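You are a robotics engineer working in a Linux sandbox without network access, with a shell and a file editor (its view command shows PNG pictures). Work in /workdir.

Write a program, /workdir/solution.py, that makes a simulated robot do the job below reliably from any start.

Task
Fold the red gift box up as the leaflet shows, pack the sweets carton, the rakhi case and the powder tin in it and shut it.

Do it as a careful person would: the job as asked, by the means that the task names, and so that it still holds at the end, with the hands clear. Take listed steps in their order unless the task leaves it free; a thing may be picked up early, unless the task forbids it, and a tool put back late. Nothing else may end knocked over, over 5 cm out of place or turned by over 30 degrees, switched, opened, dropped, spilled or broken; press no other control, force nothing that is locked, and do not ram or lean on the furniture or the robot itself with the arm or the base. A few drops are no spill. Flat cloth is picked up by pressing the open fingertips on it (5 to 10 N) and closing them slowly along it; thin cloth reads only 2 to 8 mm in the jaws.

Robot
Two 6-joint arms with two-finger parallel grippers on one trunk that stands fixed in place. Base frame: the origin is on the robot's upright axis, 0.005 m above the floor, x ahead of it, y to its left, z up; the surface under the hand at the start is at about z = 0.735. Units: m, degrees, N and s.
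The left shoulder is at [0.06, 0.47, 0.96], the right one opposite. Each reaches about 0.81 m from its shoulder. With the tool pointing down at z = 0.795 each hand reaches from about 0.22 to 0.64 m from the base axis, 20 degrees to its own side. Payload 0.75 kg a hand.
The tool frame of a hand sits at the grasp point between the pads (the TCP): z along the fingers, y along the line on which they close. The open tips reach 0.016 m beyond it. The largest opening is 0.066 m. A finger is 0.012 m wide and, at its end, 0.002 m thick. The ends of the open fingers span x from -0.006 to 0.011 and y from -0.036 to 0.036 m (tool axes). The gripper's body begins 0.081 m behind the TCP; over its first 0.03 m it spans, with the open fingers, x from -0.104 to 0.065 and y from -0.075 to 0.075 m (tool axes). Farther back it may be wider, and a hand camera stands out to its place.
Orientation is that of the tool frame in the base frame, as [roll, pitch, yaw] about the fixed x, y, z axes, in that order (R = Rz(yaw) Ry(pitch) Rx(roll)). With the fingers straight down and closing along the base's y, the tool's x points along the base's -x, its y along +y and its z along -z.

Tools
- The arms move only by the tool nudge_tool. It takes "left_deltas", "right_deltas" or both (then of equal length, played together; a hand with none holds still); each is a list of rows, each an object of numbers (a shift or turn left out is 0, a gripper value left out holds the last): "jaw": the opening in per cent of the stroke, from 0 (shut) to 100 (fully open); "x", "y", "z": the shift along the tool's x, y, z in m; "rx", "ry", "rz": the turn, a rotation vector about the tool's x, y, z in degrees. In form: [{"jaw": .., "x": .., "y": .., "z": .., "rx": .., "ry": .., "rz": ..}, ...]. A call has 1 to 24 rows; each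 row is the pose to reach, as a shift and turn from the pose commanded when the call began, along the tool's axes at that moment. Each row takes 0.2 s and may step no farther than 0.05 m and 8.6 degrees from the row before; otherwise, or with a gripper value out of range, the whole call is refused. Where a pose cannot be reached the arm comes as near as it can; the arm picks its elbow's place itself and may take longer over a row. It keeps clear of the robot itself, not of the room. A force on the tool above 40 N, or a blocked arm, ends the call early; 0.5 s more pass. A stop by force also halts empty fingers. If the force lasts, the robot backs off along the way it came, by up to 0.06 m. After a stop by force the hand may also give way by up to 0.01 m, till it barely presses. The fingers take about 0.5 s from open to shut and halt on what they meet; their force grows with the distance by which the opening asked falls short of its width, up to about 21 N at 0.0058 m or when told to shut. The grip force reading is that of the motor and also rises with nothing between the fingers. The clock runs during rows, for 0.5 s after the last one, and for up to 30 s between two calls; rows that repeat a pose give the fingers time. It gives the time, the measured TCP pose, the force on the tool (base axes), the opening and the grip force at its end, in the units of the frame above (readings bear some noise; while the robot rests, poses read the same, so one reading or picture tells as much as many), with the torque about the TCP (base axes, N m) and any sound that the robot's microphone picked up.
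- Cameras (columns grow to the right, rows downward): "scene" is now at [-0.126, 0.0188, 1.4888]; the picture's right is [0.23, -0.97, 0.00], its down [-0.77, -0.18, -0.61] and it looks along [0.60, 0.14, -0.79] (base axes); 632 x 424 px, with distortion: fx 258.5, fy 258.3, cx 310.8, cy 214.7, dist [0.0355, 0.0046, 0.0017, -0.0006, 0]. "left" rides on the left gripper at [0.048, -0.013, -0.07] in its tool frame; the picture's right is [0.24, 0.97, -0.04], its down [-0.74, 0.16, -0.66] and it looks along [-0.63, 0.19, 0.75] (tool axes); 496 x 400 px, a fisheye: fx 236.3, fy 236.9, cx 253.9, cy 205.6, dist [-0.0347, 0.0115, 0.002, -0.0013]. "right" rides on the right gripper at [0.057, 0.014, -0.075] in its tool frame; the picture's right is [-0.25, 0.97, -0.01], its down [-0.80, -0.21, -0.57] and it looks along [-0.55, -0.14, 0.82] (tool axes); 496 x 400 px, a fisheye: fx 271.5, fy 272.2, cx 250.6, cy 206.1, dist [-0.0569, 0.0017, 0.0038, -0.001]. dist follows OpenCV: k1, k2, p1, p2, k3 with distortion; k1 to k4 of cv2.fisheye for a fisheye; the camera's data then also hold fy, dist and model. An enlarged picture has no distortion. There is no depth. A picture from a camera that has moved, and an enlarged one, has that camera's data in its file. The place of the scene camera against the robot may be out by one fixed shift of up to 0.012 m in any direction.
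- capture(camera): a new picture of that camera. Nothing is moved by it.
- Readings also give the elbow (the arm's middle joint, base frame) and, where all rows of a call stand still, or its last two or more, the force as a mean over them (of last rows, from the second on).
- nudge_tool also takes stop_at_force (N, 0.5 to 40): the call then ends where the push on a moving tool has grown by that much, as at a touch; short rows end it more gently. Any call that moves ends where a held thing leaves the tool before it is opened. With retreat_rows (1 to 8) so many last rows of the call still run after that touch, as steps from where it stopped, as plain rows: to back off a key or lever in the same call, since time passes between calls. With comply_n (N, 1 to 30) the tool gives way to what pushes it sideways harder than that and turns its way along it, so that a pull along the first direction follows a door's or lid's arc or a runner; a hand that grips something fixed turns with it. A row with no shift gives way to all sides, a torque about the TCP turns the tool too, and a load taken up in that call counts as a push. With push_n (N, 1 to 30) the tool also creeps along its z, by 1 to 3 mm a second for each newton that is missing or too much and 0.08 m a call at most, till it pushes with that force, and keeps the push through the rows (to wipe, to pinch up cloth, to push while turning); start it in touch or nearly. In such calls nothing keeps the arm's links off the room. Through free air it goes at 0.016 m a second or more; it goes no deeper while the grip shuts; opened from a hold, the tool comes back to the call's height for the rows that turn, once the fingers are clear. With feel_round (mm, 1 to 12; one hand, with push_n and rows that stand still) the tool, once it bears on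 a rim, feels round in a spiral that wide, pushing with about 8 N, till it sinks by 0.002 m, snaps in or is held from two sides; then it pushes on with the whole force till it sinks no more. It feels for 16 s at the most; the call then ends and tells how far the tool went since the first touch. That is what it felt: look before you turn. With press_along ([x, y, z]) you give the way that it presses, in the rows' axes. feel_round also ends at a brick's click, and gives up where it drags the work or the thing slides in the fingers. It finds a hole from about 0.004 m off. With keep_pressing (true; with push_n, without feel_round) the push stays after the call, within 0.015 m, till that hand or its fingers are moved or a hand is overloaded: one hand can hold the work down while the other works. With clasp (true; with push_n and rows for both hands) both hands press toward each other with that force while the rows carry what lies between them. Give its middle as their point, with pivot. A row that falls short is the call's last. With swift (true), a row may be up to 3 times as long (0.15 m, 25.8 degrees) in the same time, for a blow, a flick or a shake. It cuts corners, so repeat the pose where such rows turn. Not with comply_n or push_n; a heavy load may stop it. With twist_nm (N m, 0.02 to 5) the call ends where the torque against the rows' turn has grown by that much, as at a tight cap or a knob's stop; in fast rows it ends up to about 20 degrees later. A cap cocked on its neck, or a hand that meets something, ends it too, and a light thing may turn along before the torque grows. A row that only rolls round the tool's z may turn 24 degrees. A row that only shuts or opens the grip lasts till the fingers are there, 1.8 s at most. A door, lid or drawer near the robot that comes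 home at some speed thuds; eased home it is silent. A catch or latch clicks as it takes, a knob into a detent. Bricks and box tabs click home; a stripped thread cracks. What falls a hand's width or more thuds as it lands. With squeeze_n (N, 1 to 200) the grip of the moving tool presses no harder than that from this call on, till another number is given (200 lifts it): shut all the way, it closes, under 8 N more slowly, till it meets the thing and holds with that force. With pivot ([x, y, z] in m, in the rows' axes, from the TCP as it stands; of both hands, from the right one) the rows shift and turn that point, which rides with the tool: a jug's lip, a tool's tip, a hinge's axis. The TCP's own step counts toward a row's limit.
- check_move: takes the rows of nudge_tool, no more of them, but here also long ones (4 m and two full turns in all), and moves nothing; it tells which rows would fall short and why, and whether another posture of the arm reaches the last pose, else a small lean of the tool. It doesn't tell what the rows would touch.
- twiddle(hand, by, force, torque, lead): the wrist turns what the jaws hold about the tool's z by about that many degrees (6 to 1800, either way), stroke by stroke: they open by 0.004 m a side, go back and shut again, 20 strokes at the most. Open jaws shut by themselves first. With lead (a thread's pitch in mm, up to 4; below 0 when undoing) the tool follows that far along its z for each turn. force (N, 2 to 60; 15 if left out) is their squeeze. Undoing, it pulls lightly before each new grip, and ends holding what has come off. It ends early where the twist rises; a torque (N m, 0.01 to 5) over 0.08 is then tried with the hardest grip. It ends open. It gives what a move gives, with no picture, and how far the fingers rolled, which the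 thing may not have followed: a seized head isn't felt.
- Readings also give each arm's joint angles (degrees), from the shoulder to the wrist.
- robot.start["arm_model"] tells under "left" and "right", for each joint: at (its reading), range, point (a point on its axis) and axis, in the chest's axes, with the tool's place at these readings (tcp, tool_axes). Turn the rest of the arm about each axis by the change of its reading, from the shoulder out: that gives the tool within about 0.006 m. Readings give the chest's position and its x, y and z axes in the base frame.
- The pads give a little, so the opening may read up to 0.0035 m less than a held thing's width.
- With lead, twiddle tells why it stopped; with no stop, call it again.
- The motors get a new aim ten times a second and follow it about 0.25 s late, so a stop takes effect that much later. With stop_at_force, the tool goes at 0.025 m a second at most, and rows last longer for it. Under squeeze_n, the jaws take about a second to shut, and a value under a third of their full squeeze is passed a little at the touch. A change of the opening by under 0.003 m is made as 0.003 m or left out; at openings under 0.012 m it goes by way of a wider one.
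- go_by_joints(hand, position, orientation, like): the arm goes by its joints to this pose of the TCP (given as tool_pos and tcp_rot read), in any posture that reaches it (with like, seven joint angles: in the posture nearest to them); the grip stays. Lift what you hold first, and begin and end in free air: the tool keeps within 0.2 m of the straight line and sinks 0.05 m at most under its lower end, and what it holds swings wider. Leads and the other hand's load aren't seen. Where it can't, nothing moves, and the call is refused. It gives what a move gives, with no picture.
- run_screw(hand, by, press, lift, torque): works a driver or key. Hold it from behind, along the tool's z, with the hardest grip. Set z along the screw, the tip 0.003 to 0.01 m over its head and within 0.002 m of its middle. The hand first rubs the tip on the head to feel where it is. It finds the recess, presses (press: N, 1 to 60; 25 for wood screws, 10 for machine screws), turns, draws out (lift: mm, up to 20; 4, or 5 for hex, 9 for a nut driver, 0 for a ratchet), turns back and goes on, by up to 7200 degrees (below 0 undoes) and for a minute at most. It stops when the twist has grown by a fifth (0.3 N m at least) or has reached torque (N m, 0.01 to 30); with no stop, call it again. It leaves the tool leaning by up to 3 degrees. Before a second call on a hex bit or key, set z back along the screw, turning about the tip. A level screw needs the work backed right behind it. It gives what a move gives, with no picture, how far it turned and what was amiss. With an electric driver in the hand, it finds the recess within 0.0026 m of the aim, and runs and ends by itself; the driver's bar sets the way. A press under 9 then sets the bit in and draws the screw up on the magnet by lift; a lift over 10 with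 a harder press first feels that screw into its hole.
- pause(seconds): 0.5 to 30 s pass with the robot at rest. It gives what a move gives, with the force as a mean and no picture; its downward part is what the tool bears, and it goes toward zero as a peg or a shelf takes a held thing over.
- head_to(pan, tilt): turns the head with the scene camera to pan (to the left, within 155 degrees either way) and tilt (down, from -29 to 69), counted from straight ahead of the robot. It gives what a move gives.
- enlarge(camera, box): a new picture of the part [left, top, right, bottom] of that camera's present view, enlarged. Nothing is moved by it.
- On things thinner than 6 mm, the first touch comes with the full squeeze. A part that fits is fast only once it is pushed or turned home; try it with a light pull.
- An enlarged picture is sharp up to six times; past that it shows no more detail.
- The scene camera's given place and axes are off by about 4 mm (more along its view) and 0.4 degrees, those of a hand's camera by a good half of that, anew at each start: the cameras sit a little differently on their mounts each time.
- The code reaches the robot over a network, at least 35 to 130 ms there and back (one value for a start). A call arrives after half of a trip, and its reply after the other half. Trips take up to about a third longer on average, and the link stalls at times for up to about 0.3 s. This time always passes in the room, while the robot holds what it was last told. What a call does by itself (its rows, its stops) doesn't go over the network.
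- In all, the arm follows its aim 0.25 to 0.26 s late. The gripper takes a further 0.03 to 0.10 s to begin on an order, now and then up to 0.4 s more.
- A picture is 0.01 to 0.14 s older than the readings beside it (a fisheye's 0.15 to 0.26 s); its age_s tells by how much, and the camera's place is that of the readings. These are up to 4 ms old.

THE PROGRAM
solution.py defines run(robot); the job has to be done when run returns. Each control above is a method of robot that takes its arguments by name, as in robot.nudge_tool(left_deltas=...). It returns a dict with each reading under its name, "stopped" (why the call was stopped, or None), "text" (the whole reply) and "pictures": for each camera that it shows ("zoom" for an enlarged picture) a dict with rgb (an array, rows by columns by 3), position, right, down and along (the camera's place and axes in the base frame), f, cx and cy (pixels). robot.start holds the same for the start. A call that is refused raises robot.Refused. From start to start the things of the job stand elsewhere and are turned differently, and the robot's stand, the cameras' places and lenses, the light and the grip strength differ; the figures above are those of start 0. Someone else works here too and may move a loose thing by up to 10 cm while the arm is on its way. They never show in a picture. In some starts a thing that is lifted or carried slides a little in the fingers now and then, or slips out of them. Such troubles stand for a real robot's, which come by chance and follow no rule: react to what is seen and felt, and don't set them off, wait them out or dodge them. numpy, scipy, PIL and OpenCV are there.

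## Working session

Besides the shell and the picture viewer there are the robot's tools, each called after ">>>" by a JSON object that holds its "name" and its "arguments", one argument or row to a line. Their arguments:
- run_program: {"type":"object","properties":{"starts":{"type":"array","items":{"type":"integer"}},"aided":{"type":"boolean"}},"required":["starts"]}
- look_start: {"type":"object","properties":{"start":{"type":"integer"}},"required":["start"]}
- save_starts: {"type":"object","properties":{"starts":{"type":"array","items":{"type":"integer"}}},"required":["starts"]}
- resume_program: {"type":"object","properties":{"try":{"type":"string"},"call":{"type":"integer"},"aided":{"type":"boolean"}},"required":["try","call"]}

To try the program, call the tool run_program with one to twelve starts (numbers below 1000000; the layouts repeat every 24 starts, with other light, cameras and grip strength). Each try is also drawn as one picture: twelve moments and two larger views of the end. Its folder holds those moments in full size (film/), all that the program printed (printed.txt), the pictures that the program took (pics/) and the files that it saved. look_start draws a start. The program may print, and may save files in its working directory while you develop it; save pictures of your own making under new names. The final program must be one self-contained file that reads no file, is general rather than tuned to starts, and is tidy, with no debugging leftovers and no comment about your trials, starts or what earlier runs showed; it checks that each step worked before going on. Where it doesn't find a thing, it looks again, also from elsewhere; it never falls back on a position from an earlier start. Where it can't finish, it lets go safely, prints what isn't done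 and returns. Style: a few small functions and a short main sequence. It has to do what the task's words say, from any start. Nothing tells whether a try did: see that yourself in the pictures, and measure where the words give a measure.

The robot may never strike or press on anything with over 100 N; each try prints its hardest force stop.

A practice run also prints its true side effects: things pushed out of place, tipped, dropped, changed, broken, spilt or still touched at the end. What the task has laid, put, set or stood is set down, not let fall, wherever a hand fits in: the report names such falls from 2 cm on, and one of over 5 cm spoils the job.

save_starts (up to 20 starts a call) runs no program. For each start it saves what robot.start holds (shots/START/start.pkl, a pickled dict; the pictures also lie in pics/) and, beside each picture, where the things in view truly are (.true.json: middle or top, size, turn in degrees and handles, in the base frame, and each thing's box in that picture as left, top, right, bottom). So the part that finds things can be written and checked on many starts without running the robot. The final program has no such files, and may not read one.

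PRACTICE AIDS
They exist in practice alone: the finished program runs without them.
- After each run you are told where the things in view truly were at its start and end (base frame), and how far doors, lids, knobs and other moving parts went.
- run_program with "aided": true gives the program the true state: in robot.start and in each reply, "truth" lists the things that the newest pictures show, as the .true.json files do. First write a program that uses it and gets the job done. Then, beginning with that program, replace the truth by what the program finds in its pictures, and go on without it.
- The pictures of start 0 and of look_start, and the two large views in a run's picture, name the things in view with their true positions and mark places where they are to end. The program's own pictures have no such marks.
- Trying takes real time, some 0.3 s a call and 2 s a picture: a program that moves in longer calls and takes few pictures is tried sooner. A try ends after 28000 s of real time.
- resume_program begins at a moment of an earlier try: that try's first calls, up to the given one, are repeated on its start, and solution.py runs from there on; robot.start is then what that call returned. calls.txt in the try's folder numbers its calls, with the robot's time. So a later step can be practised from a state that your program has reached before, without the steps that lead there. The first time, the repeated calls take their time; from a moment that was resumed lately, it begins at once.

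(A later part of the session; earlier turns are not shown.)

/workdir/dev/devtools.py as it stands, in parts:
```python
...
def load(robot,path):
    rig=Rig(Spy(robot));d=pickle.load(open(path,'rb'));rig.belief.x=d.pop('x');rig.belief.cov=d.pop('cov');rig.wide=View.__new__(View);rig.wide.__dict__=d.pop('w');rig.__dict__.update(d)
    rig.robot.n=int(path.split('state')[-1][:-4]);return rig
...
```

```bash
cd /workdir && cat src/a_geom.py src/b_vision.py
```

```text
"""Fold the red gift box, pack three gifts in it and shut it.

Lengths are in millimetres and angles in degrees, except where the robot is called.
Box frame: origin on the table under the middle of the box's floor, y toward the front wall, z up.
A hand's pose is that of the point between its fingertips.
"""
import re

import cv2
import numpy as np
from numpy.linalg import inv, norm
from scipy.spatial.transform import Rotation

# ---------------------------------------------------------------- geometry

X, Y, Z = np.eye(3)
DOWN = np.diag([-1.0, 1.0, -1.0])


def rot(vector):
    return cv2.Rodrigues(np.radians(np.asarray(vector, float)))[0]


def rotvec(R):
    return Rotation.from_matrix(R[:3, :3]).as_rotvec(degrees=True)


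def pose(p=(0, 0, 0), R=np.eye(3)):
    T = np.eye(4)
    T[:3, :3], T[:3, 3] = R, p
    return T


def offset(six):
    return pose(six[:3], rot(six[3:]))


def about(point, vector):
    R = rot(vector)
    return pose(point - R @ point, R)


def apply(T, points):
    return np.asarray(points, float) @ T[:3, :3].T + T[:3, 3]


def unit(v):
    return v / (norm(v, axis=-1, keepdims=True) + 1e-12)


def blend(A, B, t):
    return pose(A[:3, 3] + t * (B - A)[:3, 3], A[:3, :3] @ rot(t * rotvec(A[:3, :3].T @ B[:3, :3])))


def wrap(angle, period=360):
    return (angle + period / 2) % period - period / 2


# ---------------------------------------------------------------- the arms

HANDS = ("left", "right")
SHOULDER = {"left": np.array([60.0, 470, 960]), "right": np.array([60.0, -470, 960])}
UPPER_ARM, FOREARM, ELBOW_BEND = 305.9, 300.0, 11.23
WRIST_TO_TIP, TCP_TO_TIP = np.array([2.6, 0, 215.7]), np.array([2.6, 0, 16.0])


def chain(hand, q):
    """Fingertip pose, elbow, wrist and joint axes at the joint angles q."""
    waist = rot(Z * q[0])
    elbow = SHOULDER[hand] + UPPER_ARM * waist @ rot(Y * (q[1] + ELBOW_BEND))[:, 2]
    forearm = waist @ rot(Y * (q[1] + q[2])) @ rot(Z * q[3])
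    wrist = elbow + FOREARM * forearm[:, 2]
    R = forearm @ rot(Y * q[4]) @ rot(Z * q[5])
    axes = np.array([Z, waist[:, 1], waist[:, 1], forearm[:, 2], forearm[:, 1], R[:, 2]])
    return pose(wrist + R @ WRIST_TO_TIP, R), elbow, wrist, axes


def joints(hand, T):
    """Joint angles for a fingertip pose, elbow up and wrist bent down; the arm stretches toward one too far off."""
    d = T[:3, 3] - T[:3, :3] @ WRIST_TO_TIP - SHOULDER[hand]
    reach = min(norm(d), UPPER_ARM + FOREARM - 0.01)
    waist, slope = np.degrees([np.arctan2(d[1], d[0]), np.arccos(d[2] / norm(d))])
    upper, fore = (np.degrees(np.arccos((a * a + reach * reach - b * b) / (2 * a * reach)))
                   for a, b in ((UPPER_ARM, FOREARM), (FOREARM, UPPER_ARM)))
    M = (rot(Z * waist) @ rot(Y * (slope + fore))).T @ T[:3, :3]
    wrist = np.degrees([np.arctan2(M[1, 2], M[0, 2]), np.arccos(min(M[2, 2], 1)), np.arctan2(M[2, 1], -M[2, 0])])
    return np.array([waist, slope - upper - ELBOW_BEND, upper + fore + ELBOW_BEND, *wrist])


def sag_and_friction(hand, q):
    """How far each joint hangs below its command, and how far it trails it."""
    T, elbow, wrist, axes = chain(hand, q)
    gripper = 0.1 * T[:3, 2] + 0.007 * T[:3, 0]
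    forearm = gripper + 1.75e-3 * (wrist - elbow)
    arm = forearm + 3.04e-3 * (elbow - SHOULDER[hand])
    load = (np.cross(Z, [arm, arm, forearm, gripper, gripper, gripper]) * axes).sum(1)
    return load * [0, 1.02, 0.98, 4.18, 1.58, 0], [0.12, 0.19, 0.42, 0.12, 0.17, 0.13] + abs(load) * [0, 0.6, 0, 1.65, 0, 0]


def hand_balls(opening):
    """Balls (x, y, z, radius) that fill a hand, in the axes of its fingertips."""
    finger = [(0, 0.7 * r, -2.7 * r, r) for r in (2, 3, 4.5)]
    finger += [(s * x, y, z, r) for s in (-1, 1) for x, y, z, r in
               ((4, 1, -3, 1.7), (5, 2, -8, 2.7), (6, 4, -15, 4), (7, 6, -23, 5.5), (9, 8.5, -33, 7.5),
                (11, 12, -46, 10), (16, 14.5, -61, 12), (16, 16, -77, 13))]
    balls = [(x, s * (y + opening / 2), z, r) for s in (-1, 1) for x, y, z, r in finger]
    balls += [(0, y, -108, 26) for y in (-58, -30, 0, 30, 58)]
    balls += [(0, 0, z, 38) for z in (-145, -180, -215)]
    return np.array(balls + [(50, 0, -95, 25), (-85, 0, -137, 34), (-50, 0, -143, 22)], float)


# ---------------------------------------------------------------- the box

CARD = 1.5


def box_panels():
    """name: (parent, outline in the flat blank); an outline's first edge is the crease to its parent."""
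    def strip(y0, y1, w0, w1):
        return [(-w0, y0), (w0, y0), (w1, y1), (-w1, y1)]

    panels = {"floor": (None, strip(-74.5, 74.5, 91, 91)),
              "front": ("floor", strip(74.5, 126.5, 91, 91)),
              "rim": ("front", strip(126.5, 131.4, 88.6, 88.6)),
              "inner": ("rim", strip(131.4, 182.3, 88.6, 85.9)),
              "back": ("floor", strip(-74.5, -126.5, 91, 91)),
              "lid": ("back", strip(-126.5, -269, 87.3, 87.3)),
              "flap": ("lid", strip(-269, -313.3, 83.2, 71.5))}
    for side, s in (("far", 1), ("near", -1)):
        for name, parent, outline in (
                ("side", "floor", [(91, -72.3), (91, 72.3), (142.9, 72.3), (142.9, -72.3)]),
                ("front ear", side + " side", [(92.5, 72.3), (141.5, 72.3), (141.5, 112), (131.4, 132.2), (92.5, 132.2)]),
                ("back ear", side + " side", [(92.5, -72.3), (141.5, -72.3), (141.5, -109.2), (131.6, -129.1), (92.5, -129.1)]),
                ("wing", "lid", [(87.3, -264), (87.3, -129.5), (97, -133), (106.4, -139.4), (120.6, -157.5), (132.4, -181),
                                 (132.4, -246.5)])):
            panels[f"{side} {name}"] = (parent, [(s * x, y) for x, y in outline])
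    return {name: (parent, anticlockwise(np.c_[outline, [CARD / 2] * len(outline)]))
            for name, (parent, outline) in panels.items()}


def anticlockwise(corners):
    turning = np.cross(corners[1] - corners[0], corners[2] - corners[1])[2]
    return corners if turning > 0 else np.roll(corners[::-1], 2, axis=0)


PANELS = box_panels()
CREASES = list(PANELS)[1:]


def panel_frames(box, angles):
    """For each panel, the motion that takes it from the flat blank to its place."""
    frames = {"floor": box}
    for name in CREASES:
        parent, corners = PANELS[name]
        frames[name] = frames[parent] @ about(corners[0], unit(corners[1] - corners[0]) * angles.get(name, 0))
    return frames


def edge_points(step=4.0):
    """Points along all panels' edges: place, direction and number of the panel."""
    rows = [(*(a + unit(b - a) * t), *unit(b - a), k)
            for k, (_, corners) in enumerate(PANELS.values())
            for a, b in zip(corners, np.roll(corners, -1, axis=0)) for t in np.arange(3, norm(b - a) - 2, step)]
    rows = np.array(rows)
    return rows[:, :3], rows[:, 3:6], rows[:, 6].astype(int)


EDGE_AT, EDGE_ALONG, EDGE_PANEL = edge_points()


def cast(frames, origin, rays):
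    """Distance to the first panel along each ray and that panel's number (-1 for none)."""
    depth, hit = np.full(len(rays), np.inf), np.full(len(rays), -1)
    for k, (name, (_, corners)) in enumerate(PANELS.items()):
        back = inv(frames[name])
        o, d = apply(back, origin), rays @ back[:3, :3].T
        t = (CARD / 2 - o[2]) / (d[:, 2] + 1e-12)
        inward = np.cross(Z, unit(np.roll(corners, -1, axis=0) - corners))
        inside = ((o + t[:, None] * d) @ inward.T > (corners * inward).sum(1) - 0.8).all(1)
        first = inside & (t > 0) & (t < depth)
        depth[first], hit[first] = t[first], k
    return depth, hit


# ---------------------------------------------------------------- seeing

DECK_EDGE, DECK_TOP = 186.0, 833.0


class View:
    """A picture with its camera and the arms' readings."""

    def __init__(self, camera, picture, q, openings):
        self.camera, self.data, self.q, self.openings = camera, picture, dict(q), dict(openings)
        self.rgb = cv2.GaussianBlur(picture["rgb"].astype(np.float32), (0, 0), 0.7)
        u, _, vt = np.linalg.svd(np.array([picture["right"], picture["down"], picture["along"]]).T)
        self.mount = pose(1000 * np.array(picture["position"]), u @ vt)
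        if camera in HANDS:
            self.mount = inv(chain(camera, q[camera])[0]) @ self.mount

    def pixels(self, points):
        """Where points, given in the camera's axes, show."""
        x, y, z = np.moveaxis(points, -1, 0)
        model, k = self.data.get("model"), self.data.get("dist")
        if model == "fisheye":
            r = np.hypot(x, y) + 1e-9
            t = np.minimum(np.arctan2(r, z), 1.6)
            s = t * (1 + k[0] * t ** 2 + k[1] * t ** 4 + k[2] * t ** 6 + k[3] * t ** 8) / r
            a, b = x * s, y * s
        else:
            a, b = x / np.maximum(z, 1e-3), y / np.maximum(z, 1e-3)
            if model:
                r = a * a + b * b
                s = 1 + k[0] * r + k[1] * r * r + k[4] * r ** 3
                a, b = a * s + 2 * k[2] * a * b + k[3] * (r + 2 * a * a), b * s + k[2] * (r + 2 * b * b) + 2 * k[3] * a * b
        return np.stack([self.data["f"] * a + self.data["cx"], self.data.get("fy", self.data["f"]) * b + self.data["cy"]], -1)

    def colours(self, pixels):
        return cv2.remap(self.rgb, pixels.astype(np.float32), None, cv2.INTER_LINEAR)


def redness(rgb):
    return (rgb[..., 0] - rgb[..., 1]) / (rgb[..., 0] + rgb[..., 1] + 10)


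BOX, FOLDS = slice(0, 6), slice(6, 20)
ERRORS = {"scene": slice(20, 26), "left": slice(26, 44), "right": slice(44, 62)}


def box_pose(x):
    return pose(x[:3], rot(Z * x[5]) @ rot([x[3], x[4], 0]))


def true_tip(x, hand, q):
    errors = x[ERRORS[hand]]
    return arm_base(x, hand) @ chain(hand, q + errors[12:])[0]


def arm_base(x, hand):
    return pose(SHOULDER[hand]) @ offset(x[ERRORS[hand]][6:12]) @ pose(-SHOULDER[hand])


def camera_pose(x, view):
    T = view.mount @ offset(x[ERRORS[view.camera]][:6])
    return true_tip(x, view.camera, view.q[view.camera]) @ T if view.camera in HANDS else T


def arm_balls(x, hand, q, opening):
    T, elbow, wrist, _ = chain(hand, q + x[ERRORS[hand]][12:])
    balls = hand_balls(opening)
    links = np.r_[np.linspace(wrist, elbow, 9)[1:], np.linspace(elbow, SHOULDER[hand], 7)[1:], [SHOULDER[hand] - 90 * Z]]
    return apply(arm_base(x, hand), np.r_[apply(T, balls[:, :3]), links]), np.r_[balls[:, 3], [36] * 5, [55] * 3, [45] * 6, 100]


def edges_in_space(x):
    frames = panel_frames(box_pose(x), dict(zip(CREASES, x[FOLDS])))
    T = np.array(list(frames.values()))[EDGE_PANEL]
    return np.einsum("nij,nj->ni", T[:, :3, :3], EDGE_AT) + T[:, :3, 3], T[:, :3, :3], frames


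def unhidden(x, view, points):
    """Which points the robot itself doesn't hide from a camera."""
    camera = camera_pose(x, view)
    eye = camera[:3, 3]
    rays, depth = unit(points - eye), norm(points - eye, axis=1)
    free = rays @ camera[:3, 2] > 0.55
    for hand in HANDS:
        centres, radii = arm_balls(x, hand, view.q[hand], view.openings[hand])
        along, distance = rays @ (centres - eye).T, norm(centres - eye, axis=1)
        radii = radii + 1 + 0.012 * distance
        free &= ~((distance ** 2 - along ** 2 < radii ** 2) & (along > 0) & (along < depth[:, None]) & (distance > 1.3 * radii)).any(1)
    if view.camera == "scene":
        free &= eye[0] + rays[:, 0] * (DECK_TOP - eye[2]) / rays[:, 2] > DECK_EDGE + 8
    return free


def edge_motion(x, view, free):
    """Pixels of all edge points and how they move with the free parts of the state."""
    points, back = edges_in_space(x)[0], inv(camera_pose(x, view))
    pixels = view.pixels(apply(back, points))
    J = np.zeros((len(points), 2, len(x)))
    for i in np.r_[BOX, FOLDS, ERRORS[view.camera]]:
        if free[i]:
            moved = x + 0.01 * (np.arange(len(x)) == i)
            seen = apply(back, edges_in_space(moved)[0]) if i < FOLDS.stop else apply(inv(camera_pose(moved, view)), points)
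            J[:, :, i] = (view.pixels(seen) - pixels) / 0.01
    return J


def visible_edges(x, view):
    """Edge points that should show: number, pixel, outward normal, and whether no card lies behind them."""
    points, axes, frames = edges_in_space(x)
    camera = camera_pose(x, view)
    eye, back = camera[:3, 3], inv(camera)
    rays, depth = unit(points - eye), norm(points - eye, axis=1)
    along, face = np.einsum("nij,nj->ni", axes, EDGE_ALONG), axes[:, :, 2]
    out = unit(np.cross(along, rays)) * np.sign((rays * face).sum(1))[:, None]
    aside = out * (1.2 + 2.5 * depth / view.data["f"])[:, None]
    behind_depth, behind = cast(frames, eye, unit(points + aside - eye))
    faces = np.array([T[:3, 2] for T in frames.values()])
    distinct = (behind < 0) | (abs((faces[behind] * face).sum(1)) < 0.85) & (behind_depth > depth - 15)
    index = np.flatnonzero(distinct & (cast(frames, eye, rays)[0] > depth - 4) & unhidden(x, view, points))
    points = (points + face * CARD / 2 * np.sign((out * face).sum(1))[:, None])[index]
    pixels = view.pixels(apply(back, points))
    normal = unit(view.pixels(apply(back, points + 0.1 * along[index])) - pixels)[:, ::-1] * [1, -1]
    normal *= np.sign(((view.pixels(apply(back, points + 0.1 * out[index])) - pixels) * normal).sum(1))[:, None]
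    inside = ((pixels > 3) & (pixels < np.array(view.rgb.shape[1::-1]) - 4)).all(1)
    return index[inside], pixels[inside], normal[inside], behind[index][inside] < 0


def edge_strength(view, pixels, normal, outline, reach):
    """How much each place along the normals looks like an edge of the card; 1 is just enough."""
    steps = np.arange(-reach - 3, reach + 3.01, 0.5)
    rgb = view.colours(pixels[:, None] + normal[:, None] * steps[:, None])
    red, light = redness(rgb), np.log(rgb.sum(2) + 30)
    against_table = (red[:, 4:-8] - red[:, 8:-4]) / 0.05
    against_card = abs(light[:, 4:-8] - light[:, 8:-4]) / 0.06 * (red[:, 12:] > 0.2)
    strength = np.where(outline[:, None], against_table, against_card)
    return steps[6:-6], strength * (red[:, 3:-9] > 0.2) * (rgb[:, 12:].max(2) > 25)


def find_edges(x, view, reach):
    """Edge points found within reach pixels of their expected place: number, normal and distance."""
    index, pixels, normal, outline = visible_edges(x, view)
    if not len(index):
        return index, normal, np.zeros(0), index
    steps, strength = edge_strength(view, pixels, normal, outline, reach)
    peak = (strength[:, 1:-1] >= strength[:, :-2]) & (strength[:, 1:-1] >= strength[:, 2:]) & (strength[:, 1:-1] > 1)
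    k = (peak * np.minimum(strength, 3 + 0.1 * strength)[:, 1:-1] / (1 + (steps[1:-1] / reach) ** 2)).argmax(1) + 1
    a, b, c = (strength[np.arange(len(k)), k + i] for i in (-1, 0, 1))
    found = peak.any(1)
    return index[found], normal[found], (steps[k] + 0.25 * (a - c) / np.minimum(a - 2 * b + c, -1e-6))[found], index


class Belief:
    """Mean and covariance of the box's pose, its creases' angles and the errors of the cameras and the arms."""

    def __init__(self):
        arm = [2, 2, 2, 0.25, 0.25, 0.25, 3, 3, 3, 0.4, 0.4, 0.4, 0.4, 0.6, 0.6, 2, 2, 3]
        self.x = np.zeros(62)
        self.cov = np.diag(np.square([30, 30, 10, 0.01, 0.01, 5] + [0.01] * 14 + [7, 7, 8, 0.4, 0.4, 0.4] + arm + arm))

    @property
    def box(self):
        return box_pose(self.x)

    @property
    def angles(self):
        return dict(zip(CREASES, self.x[FOLDS]))

    def expect(self, name, angle, spread):
        i = FOLDS.start + CREASES.index(name)
        self.x[i], self.cov[i], self.cov[:, i] = angle, 0, 0
        self.cov[i, i] = spread ** 2

    def loosen(self, shift, turn, hands=()):
        self.cov[[0, 1, 5], [0, 1, 5]] += np.square([shift, shift, turn])
        for hand in hands:
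            i = np.r_[ERRORS[hand]][6:]
            self.cov[i, i] += np.square([0.3] * 3 + [0.02] * 3 + [0.05, 0.05, 0.05, 0.15, 0.15, 0.15])

    def fit(self, views, reaches, start=None):
        """The state that best explains the views, its covariance, and the share of expected edges that were found."""
        x = (self.x if start is None else start).copy()
        prior, free = inv(self.cov), np.diag(self.cov) > 0.011 ** 2
        motions = [edge_motion(x, view, free) for view in views]
        for reach in reaches:
            found = [find_edges(x, view, reach) for view in views]
            J = np.concatenate([np.einsum("nk,nkp->np", f[1], motion[f[0]]) for f, motion in zip(found, motions)])
            miss, step = np.concatenate([f[2] for f in found]), np.zeros(len(x))
            for scale in np.maximum(0.5, reach * np.array([0.6, 0.4, 0.25, 0.15, 0.15])):
                weight = 1 / (1 + ((miss - J @ step) / scale) ** 2) ** 2 / (3 * scale) ** 2
                information = prior + J.T @ (J * weight[:, None])
                step = np.linalg.solve(information, prior @ (self.x - x) + J.T @ (weight * miss))
            x += step
            if abs(step).max() > 3:
                motions = [edge_motion(x, view, free) for view in views]
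        return x, inv(information), (abs(miss - J @ step) < 1.2).sum() / (sum(len(f[3]) for f in found) + 5)
```

```bash
cd /workdir && cat src/c_motion.py src/d_fold.py
```

```text
# ---------------------------------------------------------------- moving

GIVE = np.array([0.25, 0.19, 0.2, 0.45, 0.45, 1.0]) / 1000


class Failed(Exception):
    """A step did not work."""


class Rig:
    """The robot, with its arms' sag, friction and calibration errors made up for."""

    def __init__(self, robot):
        self.robot, self.reply, self.belief = robot, robot.start, Belief()
        self.command = {hand: self.reading(hand) for hand in HANDS}
        self.aim = {hand: self.q(hand) for hand in HANDS}
        self.heading = {hand: np.zeros(6) for hand in HANDS}
        self.push = {hand: np.zeros(3) for hand in HANDS}
        self.bias = {hand: np.zeros(6) for hand in HANDS}
        self.heard, self.slipped = "", False

    def reading(self, hand):
        R = Rotation.from_euler("xyz", self.reply[hand + "_tcp_rot"], degrees=True).as_matrix()
        return pose(1000 * np.array(self.reply[hand + "_tool_pos"]), R) @ pose(TCP_TO_TIP)

    def q(self, hand):
        return joints(hand, self.reading(hand))

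    def tip(self, hand):
        return true_tip(self.belief.x, hand, self.q(hand))

    def aimed(self, hand):
        return true_tip(self.belief.x, hand, self.aim[hand])

    def opening(self, hand):
        return 1000 * self.reply[hand + "_grip_width"]

    def solve(self, hand, T):
        return joints(hand, inv(arm_base(self.belief.x, hand)) @ T) - self.belief.x[ERRORS[hand]][12:]

    def view(self, camera, window=None):
        reply = self.robot.enlarge(camera=camera, box=window) if window else self.robot.capture(camera=camera)
        picture = reply["pictures"]["zoom" if window else camera]
        return View(camera, picture, {h: self.q(h) for h in HANDS}, {h: self.opening(h) for h in HANDS})

    def overview(self, middle=(0, -55, 25), half=64):
        """An enlarged picture from the head, centred on a point of the box frame."""
        u, v = self.wide.pixels(apply(inv(camera_pose(self.belief.x, self.wide)) @ self.belief.box, middle))
        height, width = self.wide.rgb.shape[:2]
        u, v = int(np.clip(u, 1.5 * half, width - 1.5 * half)), int(np.clip(v, half, height - half))
        return self.view("scene", [u - 3 * half // 2, v - half, u + 3 * half // 2, v + half])

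    def look(self, *cameras, shift=4, turn=2):
        """Update the belief from new pictures; returns the share of the box's expected edges that they show."""
        belief = self.belief
        views = [self.overview() if camera == "scene" else self.view(camera) for camera in cameras]
        belief.loosen(shift, turn, [hand for hand in HANDS if hand in cameras])
        start = belief.fit(views[:1], (30, 15, 8, 4))[0] if len(views) > 1 else None
        belief.x, belief.cov, share = belief.fit(views, (24, 16, 10, 5, 3, 2), start)
        return share

    def room(self, hand, T, opening=66):
        """The least margin that a pose leaves to the joints' ends, the robot's body and the leaflet."""
        q, x = self.solve(hand, T), self.belief.x
        other = HANDS[hand == "left"]
        centres, radii = arm_balls(x, hand, q, opening)
        others, other_radii = arm_balls(x, other, self.aim[other], self.opening(other))
        centres, radii = centres[:-7], radii[:-7]
        deck = np.c_[centres[:, 0] - DECK_EDGE, centres[:, 2] - DECK_TOP]
        margins = {"reach": (q[2] - 32) * 1.5, "shoulder": (68 - q[1]) * 5, "elbow": (170 - q[2]) * 3,
                   "wrist": min(q[4] - 14, 122 - q[4]) * 2, "roll": 168 - abs(q[[3, 5]]).max(),
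                   "deck": (norm(np.maximum(deck, 0), axis=1) + np.minimum(deck.max(1), 0) - radii).min() + 5,
                   "arm": (norm(centres[:, None] - others, axis=2) - radii[:, None] - other_radii).min() - 12}
        self.why = min(margins, key=margins.get)
        return min(margins.values())

    def roomiest(self, hand, options, poses):
        """Of some options, the one whose poses leave the most room."""
        def merit(option):
            path = poses(option)
            return min(30, *[self.room(hand, T) for T in path]) - abs(self.solve(hand, path[0]) - self.aim[hand])[5] / 100

        return max(options, key=merit)

    def wait(self, seconds):
        self.reply = self.robot.pause(seconds=seconds)

    def rise(self, hand, height, **options):
        T = self.aimed(hand)
        T[2, 3] = max(T[2, 3], self.belief.x[2] + height)
        self.move(hand, [T], **options)

    def command_for(self, hand, q, push):
        """The pose to command so that the joints come to rest at q while the fingertips push with a force."""
        T, elbow, wrist, axes = chain(hand, q)
        torque = np.cross(axes, T[:3, 3] - np.array([SHOULDER[hand]] * 2 + [elbow] + [wrist] * 3)) @ push
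        q = q + GIVE * torque
        sag, friction = sag_and_friction(hand, q)
        return q, lambda heading: chain(hand, q - sag + friction * heading + self.bias[hand])[0]

    def move(self, hand, path, step=25.0, jaw=None, push=(0, 0, 0), rest=0, **options):
        """Take the fingertips through poses in rows of at most step, then push with a force.

        jaw is the opening to take at once, or a list of openings to pass through, one for each pose."""
        poses, jaws = [self.aimed(hand)], [self.opening(hand)]
        for T, opening in zip(path, jaw if np.ndim(jaw) else [0] * len(path)):
            start = poses[-1]
            n = max(norm((T - start)[:3, 3]) / step, norm(rotvec(inv(start) @ T)) / min(7, 1.2 * step),
                    abs(self.solve(hand, T) - self.solve(hand, start)).max() / 10)
            shares = np.linspace(0, 1, int(n - 1e-6) + 2)[1:]
            poses += [blend(start, T, t) for t in shares]
            jaws += list(jaws[-1] + shares * (opening - jaws[-1]))
        rows = [(self.command[hand], None)]
        q_before, before = self.command_for(hand, self.aim[hand], self.push[hand])
        stages = [(T, opening if np.ndim(jaw) else jaw, self.push[hand] if norm(push) else push)
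                  for T, opening in zip(poses[1:], jaws[1:])]
        for T, opening, force in stages + [(*stages[-1][:2], push)] * (not np.allclose(stages[-1][2], push)):
            self.aim[hand], self.push[hand] = self.solve(hand, T), np.array(force, float)
            q, command = self.command_for(hand, self.aim[hand], self.push[hand])
            heading = np.clip(self.heading[hand] + (q - q_before) / 0.06, -1, 1)
            if step < 10 and norm((before(heading) - rows[-1][0])[:3, 3]) > 4:
                rows.append((before(heading), None))
            rows.append((command(heading), opening))
            self.heading[hand], q_before, before = heading, q, command
        self.send(hand, rows + rows[-1:] * rest, options)

    def travel(self, hand, T, **options):
        """Go through free air in a straight line, turning the way that the joints allow."""
        start, q = self.aimed(hand), self.solve(hand, T)
        shares = np.linspace(0, 1, int(abs(q - self.aim[hand]).max() / 30) + 2)[1:]
        turns = [true_tip(self.belief.x, hand, self.aim[hand] + t * (q - self.aim[hand]))[:3, :3] for t in shares]
        self.move(hand, [pose((start + t * (T - start))[:3, 3], R) for t, R in zip(shares, turns)], step=40, **options)

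    def settle(self, hand, within=0.7):
        """In free air, correct the command until the fingertips are where they should be."""
        goal = self.aimed(hand)
        for _ in range(3):
            if norm((self.tip(hand) - goal)[:3, 3]) < within:
                break
            friction = sag_and_friction(hand, self.q(hand))[1]
            lead = self.aim[hand] - self.q(hand) + friction * self.heading[hand]
            self.heading[hand] = np.clip(lead / friction, -1, 1)
            self.bias[hand] += lead - friction * self.heading[hand]
            self.aim[hand] = self.q(hand)
            self.move(hand, [goal], step=9)

    def send(self, hand, commands, options):
        rows = []
        for (A, _), (B, jaw) in zip(commands, commands[1:]):
            n = int(max(norm((B - A)[:3, 3]) / 46, norm(rotvec(inv(A) @ B)) / 8.3)) + 1
            rows += [(blend(A, B, (i + 1) / n), jaw) for i in range(n)]
        while rows:
            origin, deltas = inv(self.command[hand] @ pose(-TCP_TO_TIP)), []
            for T, jaw in rows[:24]:
                D = origin @ T @ pose(-TCP_TO_TIP)
                if norm(rotvec(D)) > 100:
                    break
                deltas.append(dict(zip(("x", "y", "z", "rx", "ry", "rz"), map(float, [*D[:3, 3] / 1000, *rotvec(D)]))))
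                if jaw is not None:
                    deltas[-1]["jaw"] = float(np.clip(jaw / 0.66, 0, 100))
            self.reply = self.robot.nudge_tool(**{hand + "_deltas": deltas}, **options)
            why = self.reply["stopped"]
            if why and "left the tool" in why:
                self.command[hand], self.slipped = self.reading(hand), True
                row = re.search(r"row (\d+)", why)
                rest = rows[int(row[1]) - 1 if row else len(deltas) - 1:]
                return self.send(hand, [(self.command[hand], None)] + rest, options)
            if why:
                self.command[hand], self.aim[hand], self.push[hand] = self.reading(hand), self.q(hand), np.zeros(3)
                raise Failed(why)
            if "out of reach" in self.reply["text"]:
                self.swing(hand, self.reading(hand))
                raise Failed(f"the {hand} arm fell short")
            self.command[hand], rows = rows[len(deltas) - 1][0], rows[len(deltas):]

    def swing(self, hand, T):
        """Go through free air by the joints."""
        tcp = T @ pose(-TCP_TO_TIP)
        self.reply = self.robot.go_by_joints(hand=hand, position=(tcp[:3, 3] / 1000).tolist(),
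                                             orientation=Rotation.from_matrix(T[:3, :3]).as_euler("xyz", degrees=True).tolist())
        self.command[hand], self.aim[hand] = T, self.q(hand)


def attitude(azimuth, tilt, roll=0):
    """Fingers pointing down, leaning by tilt so that they point toward an azimuth, rolled about their length."""
    return rot(Z * azimuth) @ rot(-Y * tilt) @ rot(Z * roll) @ DOWN


def bearing(v):
    return np.degrees(np.arctan2(v[1], v[0]))


PARK = {"left": pose([290, 400, 1000], DOWN), "right": pose([250, -600, 1020], attitude(-20, 0))}



# ---------------------------------------------------------------- folding

SET = 0.6
DWELL = 7


def crease_frame(belief, name):
    """Origin on the middle of a crease, y away from the parent panel in its plane, z out of its inner face."""
    parent, corners = PANELS[name]
    along = unit(corners[1] - corners[0])
    return panel_frames(belief.box, belief.angles)[parent] @ pose(corners[:2].mean(0), np.c_[along, np.cross(Z, along), Z])


def depth(name):
    corners = PANELS[name][1]
    return (np.cross(unit(corners[1] - corners[0]), corners - corners[0]) @ Z).max()


def astride(frame, point, opening, tilt=0, flip=0):
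    """Jaws across a frame's x axis with the inner fingertip on a point (the outer one for a negative opening)."""
    return frame @ pose(point, rot(X * tilt)) @ pose(Y * opening / 2, rot(Z * 180 * flip) @ DOWN)


def lift_edge(rig, name):
    """Pinch between a flat panel's edge and its parent's face and rock the hand, until the panel stays half up."""
    hand, width, down = "right", depth(name), -12 * Z

    def at(tilt, opening, height=0, way=None):
        return astride(crease_frame(rig.belief, name), (0, -7, CARD / 2 + height), opening, tilt, flip if way is None else way)

    flip = rig.roomiest(hand, (0, 1), lambda way: [at(tilt, 66, 0, way) for tilt in (0, 20, 38)])
    rig.rise(hand, 75)
    rig.travel(hand, at(0, 66, 75), jaw=66)
    rig.move(hand, [at(0, 66, 45)], rest=1)
    rig.look("scene", hand)
    span = width + 7
    rig.move(hand, [at(-1.4, span + 7, 12)], jaw=span + 7)
    rig.move(hand, [at(-1.4, span + 7, 5)], step=5)
    rig.settle(hand)
    rig.move(hand, [at(-1.4, span + 7)], step=3, push=down);log(fing(rig))
    rig.move(hand, [at(-1.4, span)], step=3, push=down, jaw=span - 9, squeeze_n=5, rest=4);log(fing(rig))
    rig.move(hand, [at(14, span), at(28, span - 1)], step=3, push=down);log(fing(rig))
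    if rig.opening(hand) < span - 6:
        rig.move(hand, [at(28, span, 15)])
        rig.belief.expect(name, 3, 6)
        return False
    rig.wait(4);tr(rig,'peak1',hand,name)
    rig.move(hand, [at(28, span + 7)], step=3, push=down, jaw=span + 7, rest=1)
    rig.move(hand, [at(14, span + 7), at(1, span + 7)], step=6, push=down);tr(rig,'set1',hand,name)
    rig.move(hand, [at(1, span - 2)], step=3, push=down, jaw=span - 18, squeeze_n=5, rest=4);log(fing(rig))
    rig.move(hand, [at(19, span - 3), at(38, span - 6)], step=5, push=down);log(fing(rig))
    rig.wait(5);tr(rig,'peak2',hand,name)
    rig.move(hand, [at(38, span + 3)], step=3, push=down, jaw=span + 3, rest=1)
    rig.move(hand, [at(38, span + 3, 25), at(0, 66, 60)], rest=1)
    rig.belief.expect(name, 30, 6)
    rig.look(hand)
    return True


def push_over(rig, name, peak):
    """Sweep a half raised panel past upright with the outer finger, and wait for the crease to take a set."""
    hand, width, frame, start = "right", depth(name), crease_frame(rig.belief, name), rig.belief.angles[name]

    def at(angle, radius, below, way=None):
        point = rot(X * angle) @ (Y * radius) - Z * below
        return astride(frame, point, -40, 0, flip if way is None else way)

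    flip = rig.roomiest(hand, (0, 1), lambda way: [at(start, width, 15, way)])
    rig.rise(hand, 75)
    rig.travel(hand, at(start, width + 8, -50), jaw=40, squeeze_n=200)
    rig.move(hand, [at(start, width + 8, 22)], step=15)
    path = [at(angle, width - 1, np.interp(angle, (start, 90), (18, 9))) for angle in np.linspace(start, 90, 7)]
    rig.move(hand, path + [at(angle, width - 9, 0) for angle in np.linspace(100, peak, 5)], step=9)
    rig.wait(DWELL);tr(rig,'peak',hand,name)
    rig.move(hand, [at(110, width - 9, 0), at(85, width - 7, 0), at(80, width + 30, 0)], step=15, rest=1)
    rig.belief.expect(name, SET * peak - 2, 6)
    rig.look(hand)


def hold(rig, hand, point, force=12):
    """Press two fingertips on a point of the box frame."""
    target = apply(rig.belief.box, point)
    azimuth = bearing(target - SHOULDER[hand])
    R = rig.roomiest(hand, [attitude(azimuth, tilt) for tilt in (25, 35, 45)], lambda R: [pose(target, R)])
    rig.travel(hand, pose(target + 80 * Z, R), jaw=66, squeeze_n=200)
    rig.move(hand, [pose(target + 12 * Z, R)])
    rig.move(hand, [pose(target, R)], step=4, push=-force * Z)


def park(rig, hand):
    rig.rise(hand, 150)
    rig.travel(hand, PARK[hand])


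def slide(rig, goal):
    """Drag the box to another pose with two fingertips on its floor."""
    hand = "right"

    def at(box, height, roll):
        return box @ pose((0, -30, CARD + height), attitude(roll, 0))

    start = rig.belief.box
    roll = rig.roomiest(hand, (0, 90, 180, 270), lambda roll: [at(start, 0, roll), at(goal, 0, roll)])
    rig.rise(hand, 90)
    rig.travel(hand, at(start, 90, roll), jaw=66, squeeze_n=200)
    rig.move(hand, [at(start, 10, roll)])
    rig.move(hand, [at(start, 0, roll)], step=4, push=-8 * Z)
    rig.move(hand, [at(goal, 0, roll)], step=9, push=-8 * Z)
    rig.move(hand, [at(goal, 8, roll)], step=4)
    rig.rise(hand, 100, rest=1)
    rig.belief.x[[0, 1, 5]] = *goal[:2, 3], bearing(goal[:3, 0])
    rig.look("scene", hand, shift=10, turn=4)


def turn_ear(rig, name, peak):
    """Pinch an upright ear from above and roll the hand about its crease."""
    hand, start = "right", rig.belief.angles[name]
    side, end = np.sign(PANELS[name][1][2, :2])

    def at(angle, height, way=None):
        hinge = np.array([side * (91 + 28 / np.tan(np.radians(rig.belief.angles[PANELS[name][0]]))), end * 72.3, height])
        return rig.belief.box @ pose(hinge, rot(Z * side * end * angle)) @ pose(Y * end * 38, attitude(flip if way is None else way, 0))

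    flip = rig.roomiest(hand, (90, -90), lambda way: [at(angle, 28, way) for angle in np.linspace(start, peak, 12)])
    rig.rise(hand, 75)
    rig.travel(hand, at(start, 75), jaw=30, rest=1)
    rig.look(hand)
    rig.move(hand, [at(start, 28)], step=15)
    rig.move(hand, [at(start, 28)], jaw=0, squeeze_n=8, rest=3)
    rig.move(hand, [at(angle, 28) for angle in np.linspace(start, peak, 20)], step=10)
    rig.wait(DWELL);tr(rig,'peak',hand,name,'side')
    rig.move(hand, [at(angle, 28) for angle in np.linspace(peak, SET * peak, 8)], step=10)
    rig.move(hand, [at(SET * peak, 28)], jaw=25, rest=1)
    rig.rise(hand, 80, rest=1)
    rig.belief.expect(name, SET * peak, 8)
    rig.belief.expect(PANELS[name][0], rig.belief.angles[PANELS[name][0]], 3)
    rig.look("scene", hand, shift=6, turn=4)
```

```bash
cd /workdir && cat dev/devtools.py dev/e1.py dev/e3.py; ls runs shots shots/0 shots/0/pics
```

```text
import pickle,time
np.set_printoptions(precision=1,suppress=True,linewidth=200)
TN={'front wall':'front','wall top':'rim','inner wall':'inner','back wall':'back','lid':'lid','lid flap':'flap'}
for a,b in(('left','far'),('right','near')):
    for c,d in(('side','side'),('front ear','front ear'),('back ear','back ear'),('lid wing','wing')): TN[a+' '+c]=b+' '+d
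def log(*a):
    with open('log.txt','a') as f: print(*a,file=f)
def truth_of(r):
    A={TN[t['name'][13:]]:t['now'] for t in r.get('truth',[]) if t['name'][13:] in TN}
    b=[t for t in r.get('truth',[]) if t['name']=='red gift box']
    return A,(b and (b[0]['centre'],float(wrap(b[0]['yaw']+180)),b[0]['tilt']))
def overlay(x,v):
    im=np.ascontiguousarray(v.data['rgb'][...,::-1]);i,px,n,o=visible_edges(x,v)
    for p,k in zip(px,o): im[int(round(p[1])),int(round(p[0]))]=(255,0,0) if k else (0,255,0)
    return im
class Spy:
    def __init__(s,r): s.r=r;s.start=r.start;s.Refused=r.Refused;s.last=r.start;s.n=0
    def __getattr__(s,k):
        def f(**a):
            s.n+=1;s.last=r=getattr(s.r,k)(**a)
            for l in r['text'].split('\n'):
                if any(w in l for w in('sound','heard','click','thud','short','stopp','microph')): log('  !!',s.n,l)
            return r
        return f
def zoom(rig,half=48,at=(0,-40,20)):
    v=rig.wide;u=v.pixels(apply(inv(camera_pose(rig.belief.x,v))@rig.belief.box,at))
    return rig.view('scene',[int(u[0]-half*1.5),int(u[1]-half),int(u[0]+half*1.5),int(u[1]+half)])
def tell(rig,tag,pic=True,hand='right',**k):
    r=rig.reply
    if pic=='hand': rig.view(hand)
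    elif pic: zoom(rig,**k)
    A,b=truth_of(rig.robot.last);Bi=inv(rig.belief.box)
    log(rig.robot.n,tag,'tip',(Bi@rig.tip(hand))[:3,3],'aim',(Bi@rig.aimed(hand))[:3,3],'jaw %.1f q4 %.0f'%(rig.opening(hand),rig.q(hand)[4]),{k:v for k,v in A.items() if abs(v)>.5},b)
def save(rig): 
    pickle.dump({k:v for k,v in rig.__dict__.items() if k not in('robot','belief','wide')}|{'x':rig.belief.x,'cov':rig.belief.cov,'w':rig.wide.__dict__},open('state%d.pkl'%rig.robot.n,'wb'));log('saved at call',rig.robot.n)
def load(robot,path):
    rig=Rig(Spy(robot));d=pickle.load(open(path,'rb'));rig.belief.x=d.pop('x');rig.belief.cov=d.pop('cov');rig.wide=View.__new__(View);rig.wide.__dict__=d.pop('w');rig.__dict__.update(d)
    rig.robot.n=int(path.split('state')[-1][:-4]);return rig
def fing(rig,h='right'):
    T=inv(rig.belief.box)@rig.tip(h);j=rig.opening(h);p=apply(T,[(0,j/2,0),(0,-j/2,0)])
    return '%s %s F%.1f'%(p[0],p[1],rig.reply[h+'_grasp_force'])
def sync(rig,tag,*cams):
    A={};b=None;V=[]
    for c in cams:
        V.append(zoom(rig,60,(0,-40,50)) if c=='scene' else rig.view(c));a,bb=truth_of(rig.robot.last);A.update(a);b=bb or b
    bel=rig.belief
    for k,v in A.items(): bel.expect(k,v,3)
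    if b: bel.x[:2]=np.array(b[0][:2])*1000+[-4.3,-3];bel.x[5]=b[1]
    bel.loosen(3,1);bel.x,bel.cov,s=bel.fit(V,(15,8,4,3,2))
    log(rig.robot.n,tag,'share %.2f'%s,{k:(v,round(float(bel.angles[k]))) for k,v in A.items() if abs(v)>1.5},b,bel.x[[0,1,5]])
def tr(rig,tag,cam,*names):
    zoom(rig,60,(0,-40,50)) if cam=='scene' else rig.view(cam)
    A,b=truth_of(rig.robot.last);log(rig.robot.n,tag,{k:v for k,v in A.items() if any(n in k for n in names)},b)

_look,_view=Rig.look,Rig.view
SEEN=[]
def view2(rig,*a):
    v=_view(rig,*a);d=dict(v.__dict__);d.pop('rgb');SEEN.append((d,truth_of(rig.robot.last)));return v
def look2(rig,*cams,**k):
    SEEN.clear();bel=rig.belief;x,cov=bel.x.copy(),bel.cov.copy();t=time.process_time();s=_look(rig,*cams,**k)
    pickle.dump(dict(x=x,cov=cov,seen=SEEN,k=k,cams=cams,out=bel.x),open('look%03d.pkl'%rig.robot.n,'wb'))
    A={};b=None
    for d,(a,bb) in SEEN: A.update(a);b=bb or b
    log('   look',rig.robot.n,'%.2f'%s,bel.x[[0,1,5]],b and (b[0][:2],b[1]),' '.join('%s %.0f/%s'%(n,v,A.get(n,'?')) for n,v in bel.angles.items() if abs(v)>2 or abs(A.get(n,0))>2),'%.1fs'%(time.process_time()-t))
    return s
Rig.look,Rig.view=look2,view2
def calibrate(rig):
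    bel=rig.belief
    views=[zoom(rig,60)];x,cov,s=bel.fit(views,(40,20,10,5,3));log('scene',s,x[:6])
    for hand in HANDS[::-1]:
        az=bearing(bel.box[:3,3]-SHOULDER[hand])
        spots=[((0,-60,150),0,0,-45),((30,40,90),0,0,-130),((0,-30,70),80,30,-170),((20,-150,80),0,0,-20),((-30,-30,70),-90,30,150),((0,20,70),0,0,130),((0,-60,60),0,25,0)] if hand=='right' else \
              [((-20,100,150),0,20,40),((-30,100,90),0,15,130),((-30,80,70),50,35,10),((0,40,70),0,30,0),((-50,80,70),-50,35,-10),((-30,100,90),0,15,-120)]
        for p,a,t,r in spots:
            rig.move(hand,[pose(apply(bel.box,p),attitude(az+a,t,r))],step=40,rest=2,jaw=66)
            views.append(rig.view(hand));b2=Belief();b2.x,b2.cov=x,cov
            x,cov,s=b2.fit(views[-1:],(30,20,10,5,3));log(hand,s,x[:6],rig.q(hand),(rig.tip(hand)-rig.aimed(hand))[:3,3])
        rig.move(hand,[pose(apply(bel.box,(0,60,200)),attitude(az,10)),PARK[hand]],step=40)
    bel.x,bel.cov,s=bel.fit(views,(4,3,2),x);log(s,bel.x,np.sqrt(np.diag(bel.cov)))
    for i,v in enumerate(views): cv2.imwrite('ov%02d.png'%i,overlay(bel.x,v))
def run(robot):
    rig=Rig(Spy(robot))
    for h in HANDS: rig.swing(h,PARK[h])
    rig.wide=rig.view('scene');c,yaw,_=truth_of(rig.robot.last)[1]
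    rig.belief.x[:3]=np.array(c)*1000;rig.belief.x[5]=yaw
    calibrate(rig);save(rig)
    B=rig.belief.box
    for hand,p,R in(('left',(0,30),attitude(-60,35)),('right',(0,-100),DOWN)):
        rig.move(hand,[B@pose([*p,100],R),B@pose([*p,15],R)],jaw=0,step=40)
        for z in(8,5,3,1,-1,-3,-6,-10,-15,-20,5,15):
            rig.move(hand,[B@pose([*p,z],R)],step=3);tell(rig,z,False,hand);log('    ',rig.reply[hand+'_force'],(rig.q(hand)-rig.aim[hand]).round(2).tolist())
        rig.move(hand,[B@pose([*p,150],R),PARK[hand]],step=40)
def run(robot):
    rig=load(robot,'/workdir/runs/007_start0/state34.pkl');h='right'
    slide(rig,pose([388,-230,rig.belief.x[2]]));save(rig)
    for n in('near side','far side'):
        for i in range(3):
            log(n,i)
            if lift_edge(rig,n): break
    save(rig)
    hold(rig,'left',(0,155,CARD))
    for n in('far side','near side'): push_over(rig,n,146)
    park(rig,'left');save(rig)
    for n in('near front ear','far front ear'): turn_ear(rig,n,142)
    save(rig)
runs:
002_start0
003_start0
003_start2
004_start0
004_start2
004_start4
005_start0
005_start3
006_start0
007_start0
008_start0
009_start0
010_start0
011_start0
012_start0
013_start0
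014_start0
015_start0
016_start0
017_start0
018_start0
019_start0
020_start0
021_start0
022_start0
023_start0
024_start0
025_start0

shots:
0
1
10
11
2
3
4
5
6
7
8
9

shots/0:
pics
start.pkl

shots/0/pics:
000_left.json
000_left.png
000_left.true.json
000_right.json
000_right.png
000_right.true.json
000_scene.json
000_scene.png
000_scene.true.json
```

View /workdir/start0/pics/000_scene.png

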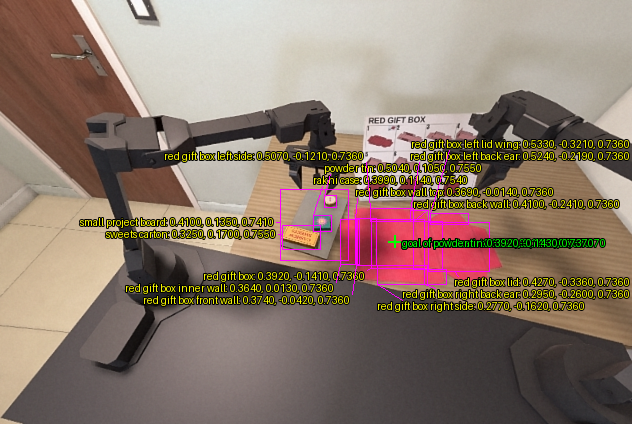

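```bash
cd /workdir && ls pics tmp runs/025_start0 runs/025_start0/* | head -150; python3 -c "
import json
for t in json.load(open('shots/0/pics/000_scene.true.json')): print(t)" | cut -c1-400
```

```text
runs/025_start0/calls.txt
runs/025_start0/film.png
runs/025_start0/log.txt
runs/025_start0/look043.pkl
runs/025_start0/look048.pkl
runs/025_start0/look062.pkl
runs/025_start0/look082.pkl
runs/025_start0/look087.pkl
runs/025_start0/look101.pkl
runs/025_start0/look115.pkl
runs/025_start0/look135.pkl
runs/025_start0/look143.pkl
runs/025_start0/look148.pkl
runs/025_start0/look159.pkl
runs/025_start0/look162.pkl
runs/025_start0/look173.pkl
runs/025_start0/printed.txt
runs/025_start0/solution.py
runs/025_start0/state124.pkl
runs/025_start0/state145.pkl
runs/025_start0/state173.pkl
runs/025_start0/state43.pkl

pics:

runs/025_start0:
calls.txt
film
film.png
log.txt
look043.pkl
look048.pkl
look062.pkl
look082.pkl
look087.pkl
look101.pkl
look115.pkl
look135.pkl
look143.pkl
look148.pkl
look159.pkl
look162.pkl
look173.pkl
pics
printed.txt
solution.py
state124.pkl
state145.pkl
state173.pkl
state43.pkl

runs/025_start0/film:
00_58s.png
01_72s.png
02_91s.png
03_103s.png
04_118s.png
05_132s.png
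06_156s.png
07_174s.png
08_198s.png
09_221s.png
10_268s.png
11_285s.png

runs/025_start0/pics:
054_zoom.json
054_zoom.png
055_right.json
055_right.png
060_zoom.json
060_zoom.png
061_right.json
061_right.png
076_zoom.json
076_zoom.png
077_right.json
077_right.png
090_right.json
090_right.png
093_right.json
093_right.png
098_right.json
098_right.png
102_right.json
102_right.png
106_zoom.json
106_zoom.png
107_right.json
107_right.png
123_zoom.json
123_zoom.png
124_right.json
124_right.png
138_zoom.json
138_zoom.png
139_right.json
139_right.png
161_right.json
161_right.png
163_right.json
163_right.png
170_right.json
170_right.png
172_right.json
172_right.png
178_right.json
178_right.png
185_right.json
185_right.png
190_zoom.json
190_zoom.png
191_right.json
191_right.png
194_right.json
194_right.png
201_right.json
201_right.png
206_zoom.json
206_zoom.png
207_right.json
207_right.png

tmp:
a.png
ba.py
ba2.py
ba3.py
ba4.py
cal.pkl
cal.py
cal2.py
cal3.pkl
geo.py
id.py
id2.py
lay.py
m.png
m2.png
mont.py
sub.py
t.png
tip.py
time_s
things
```

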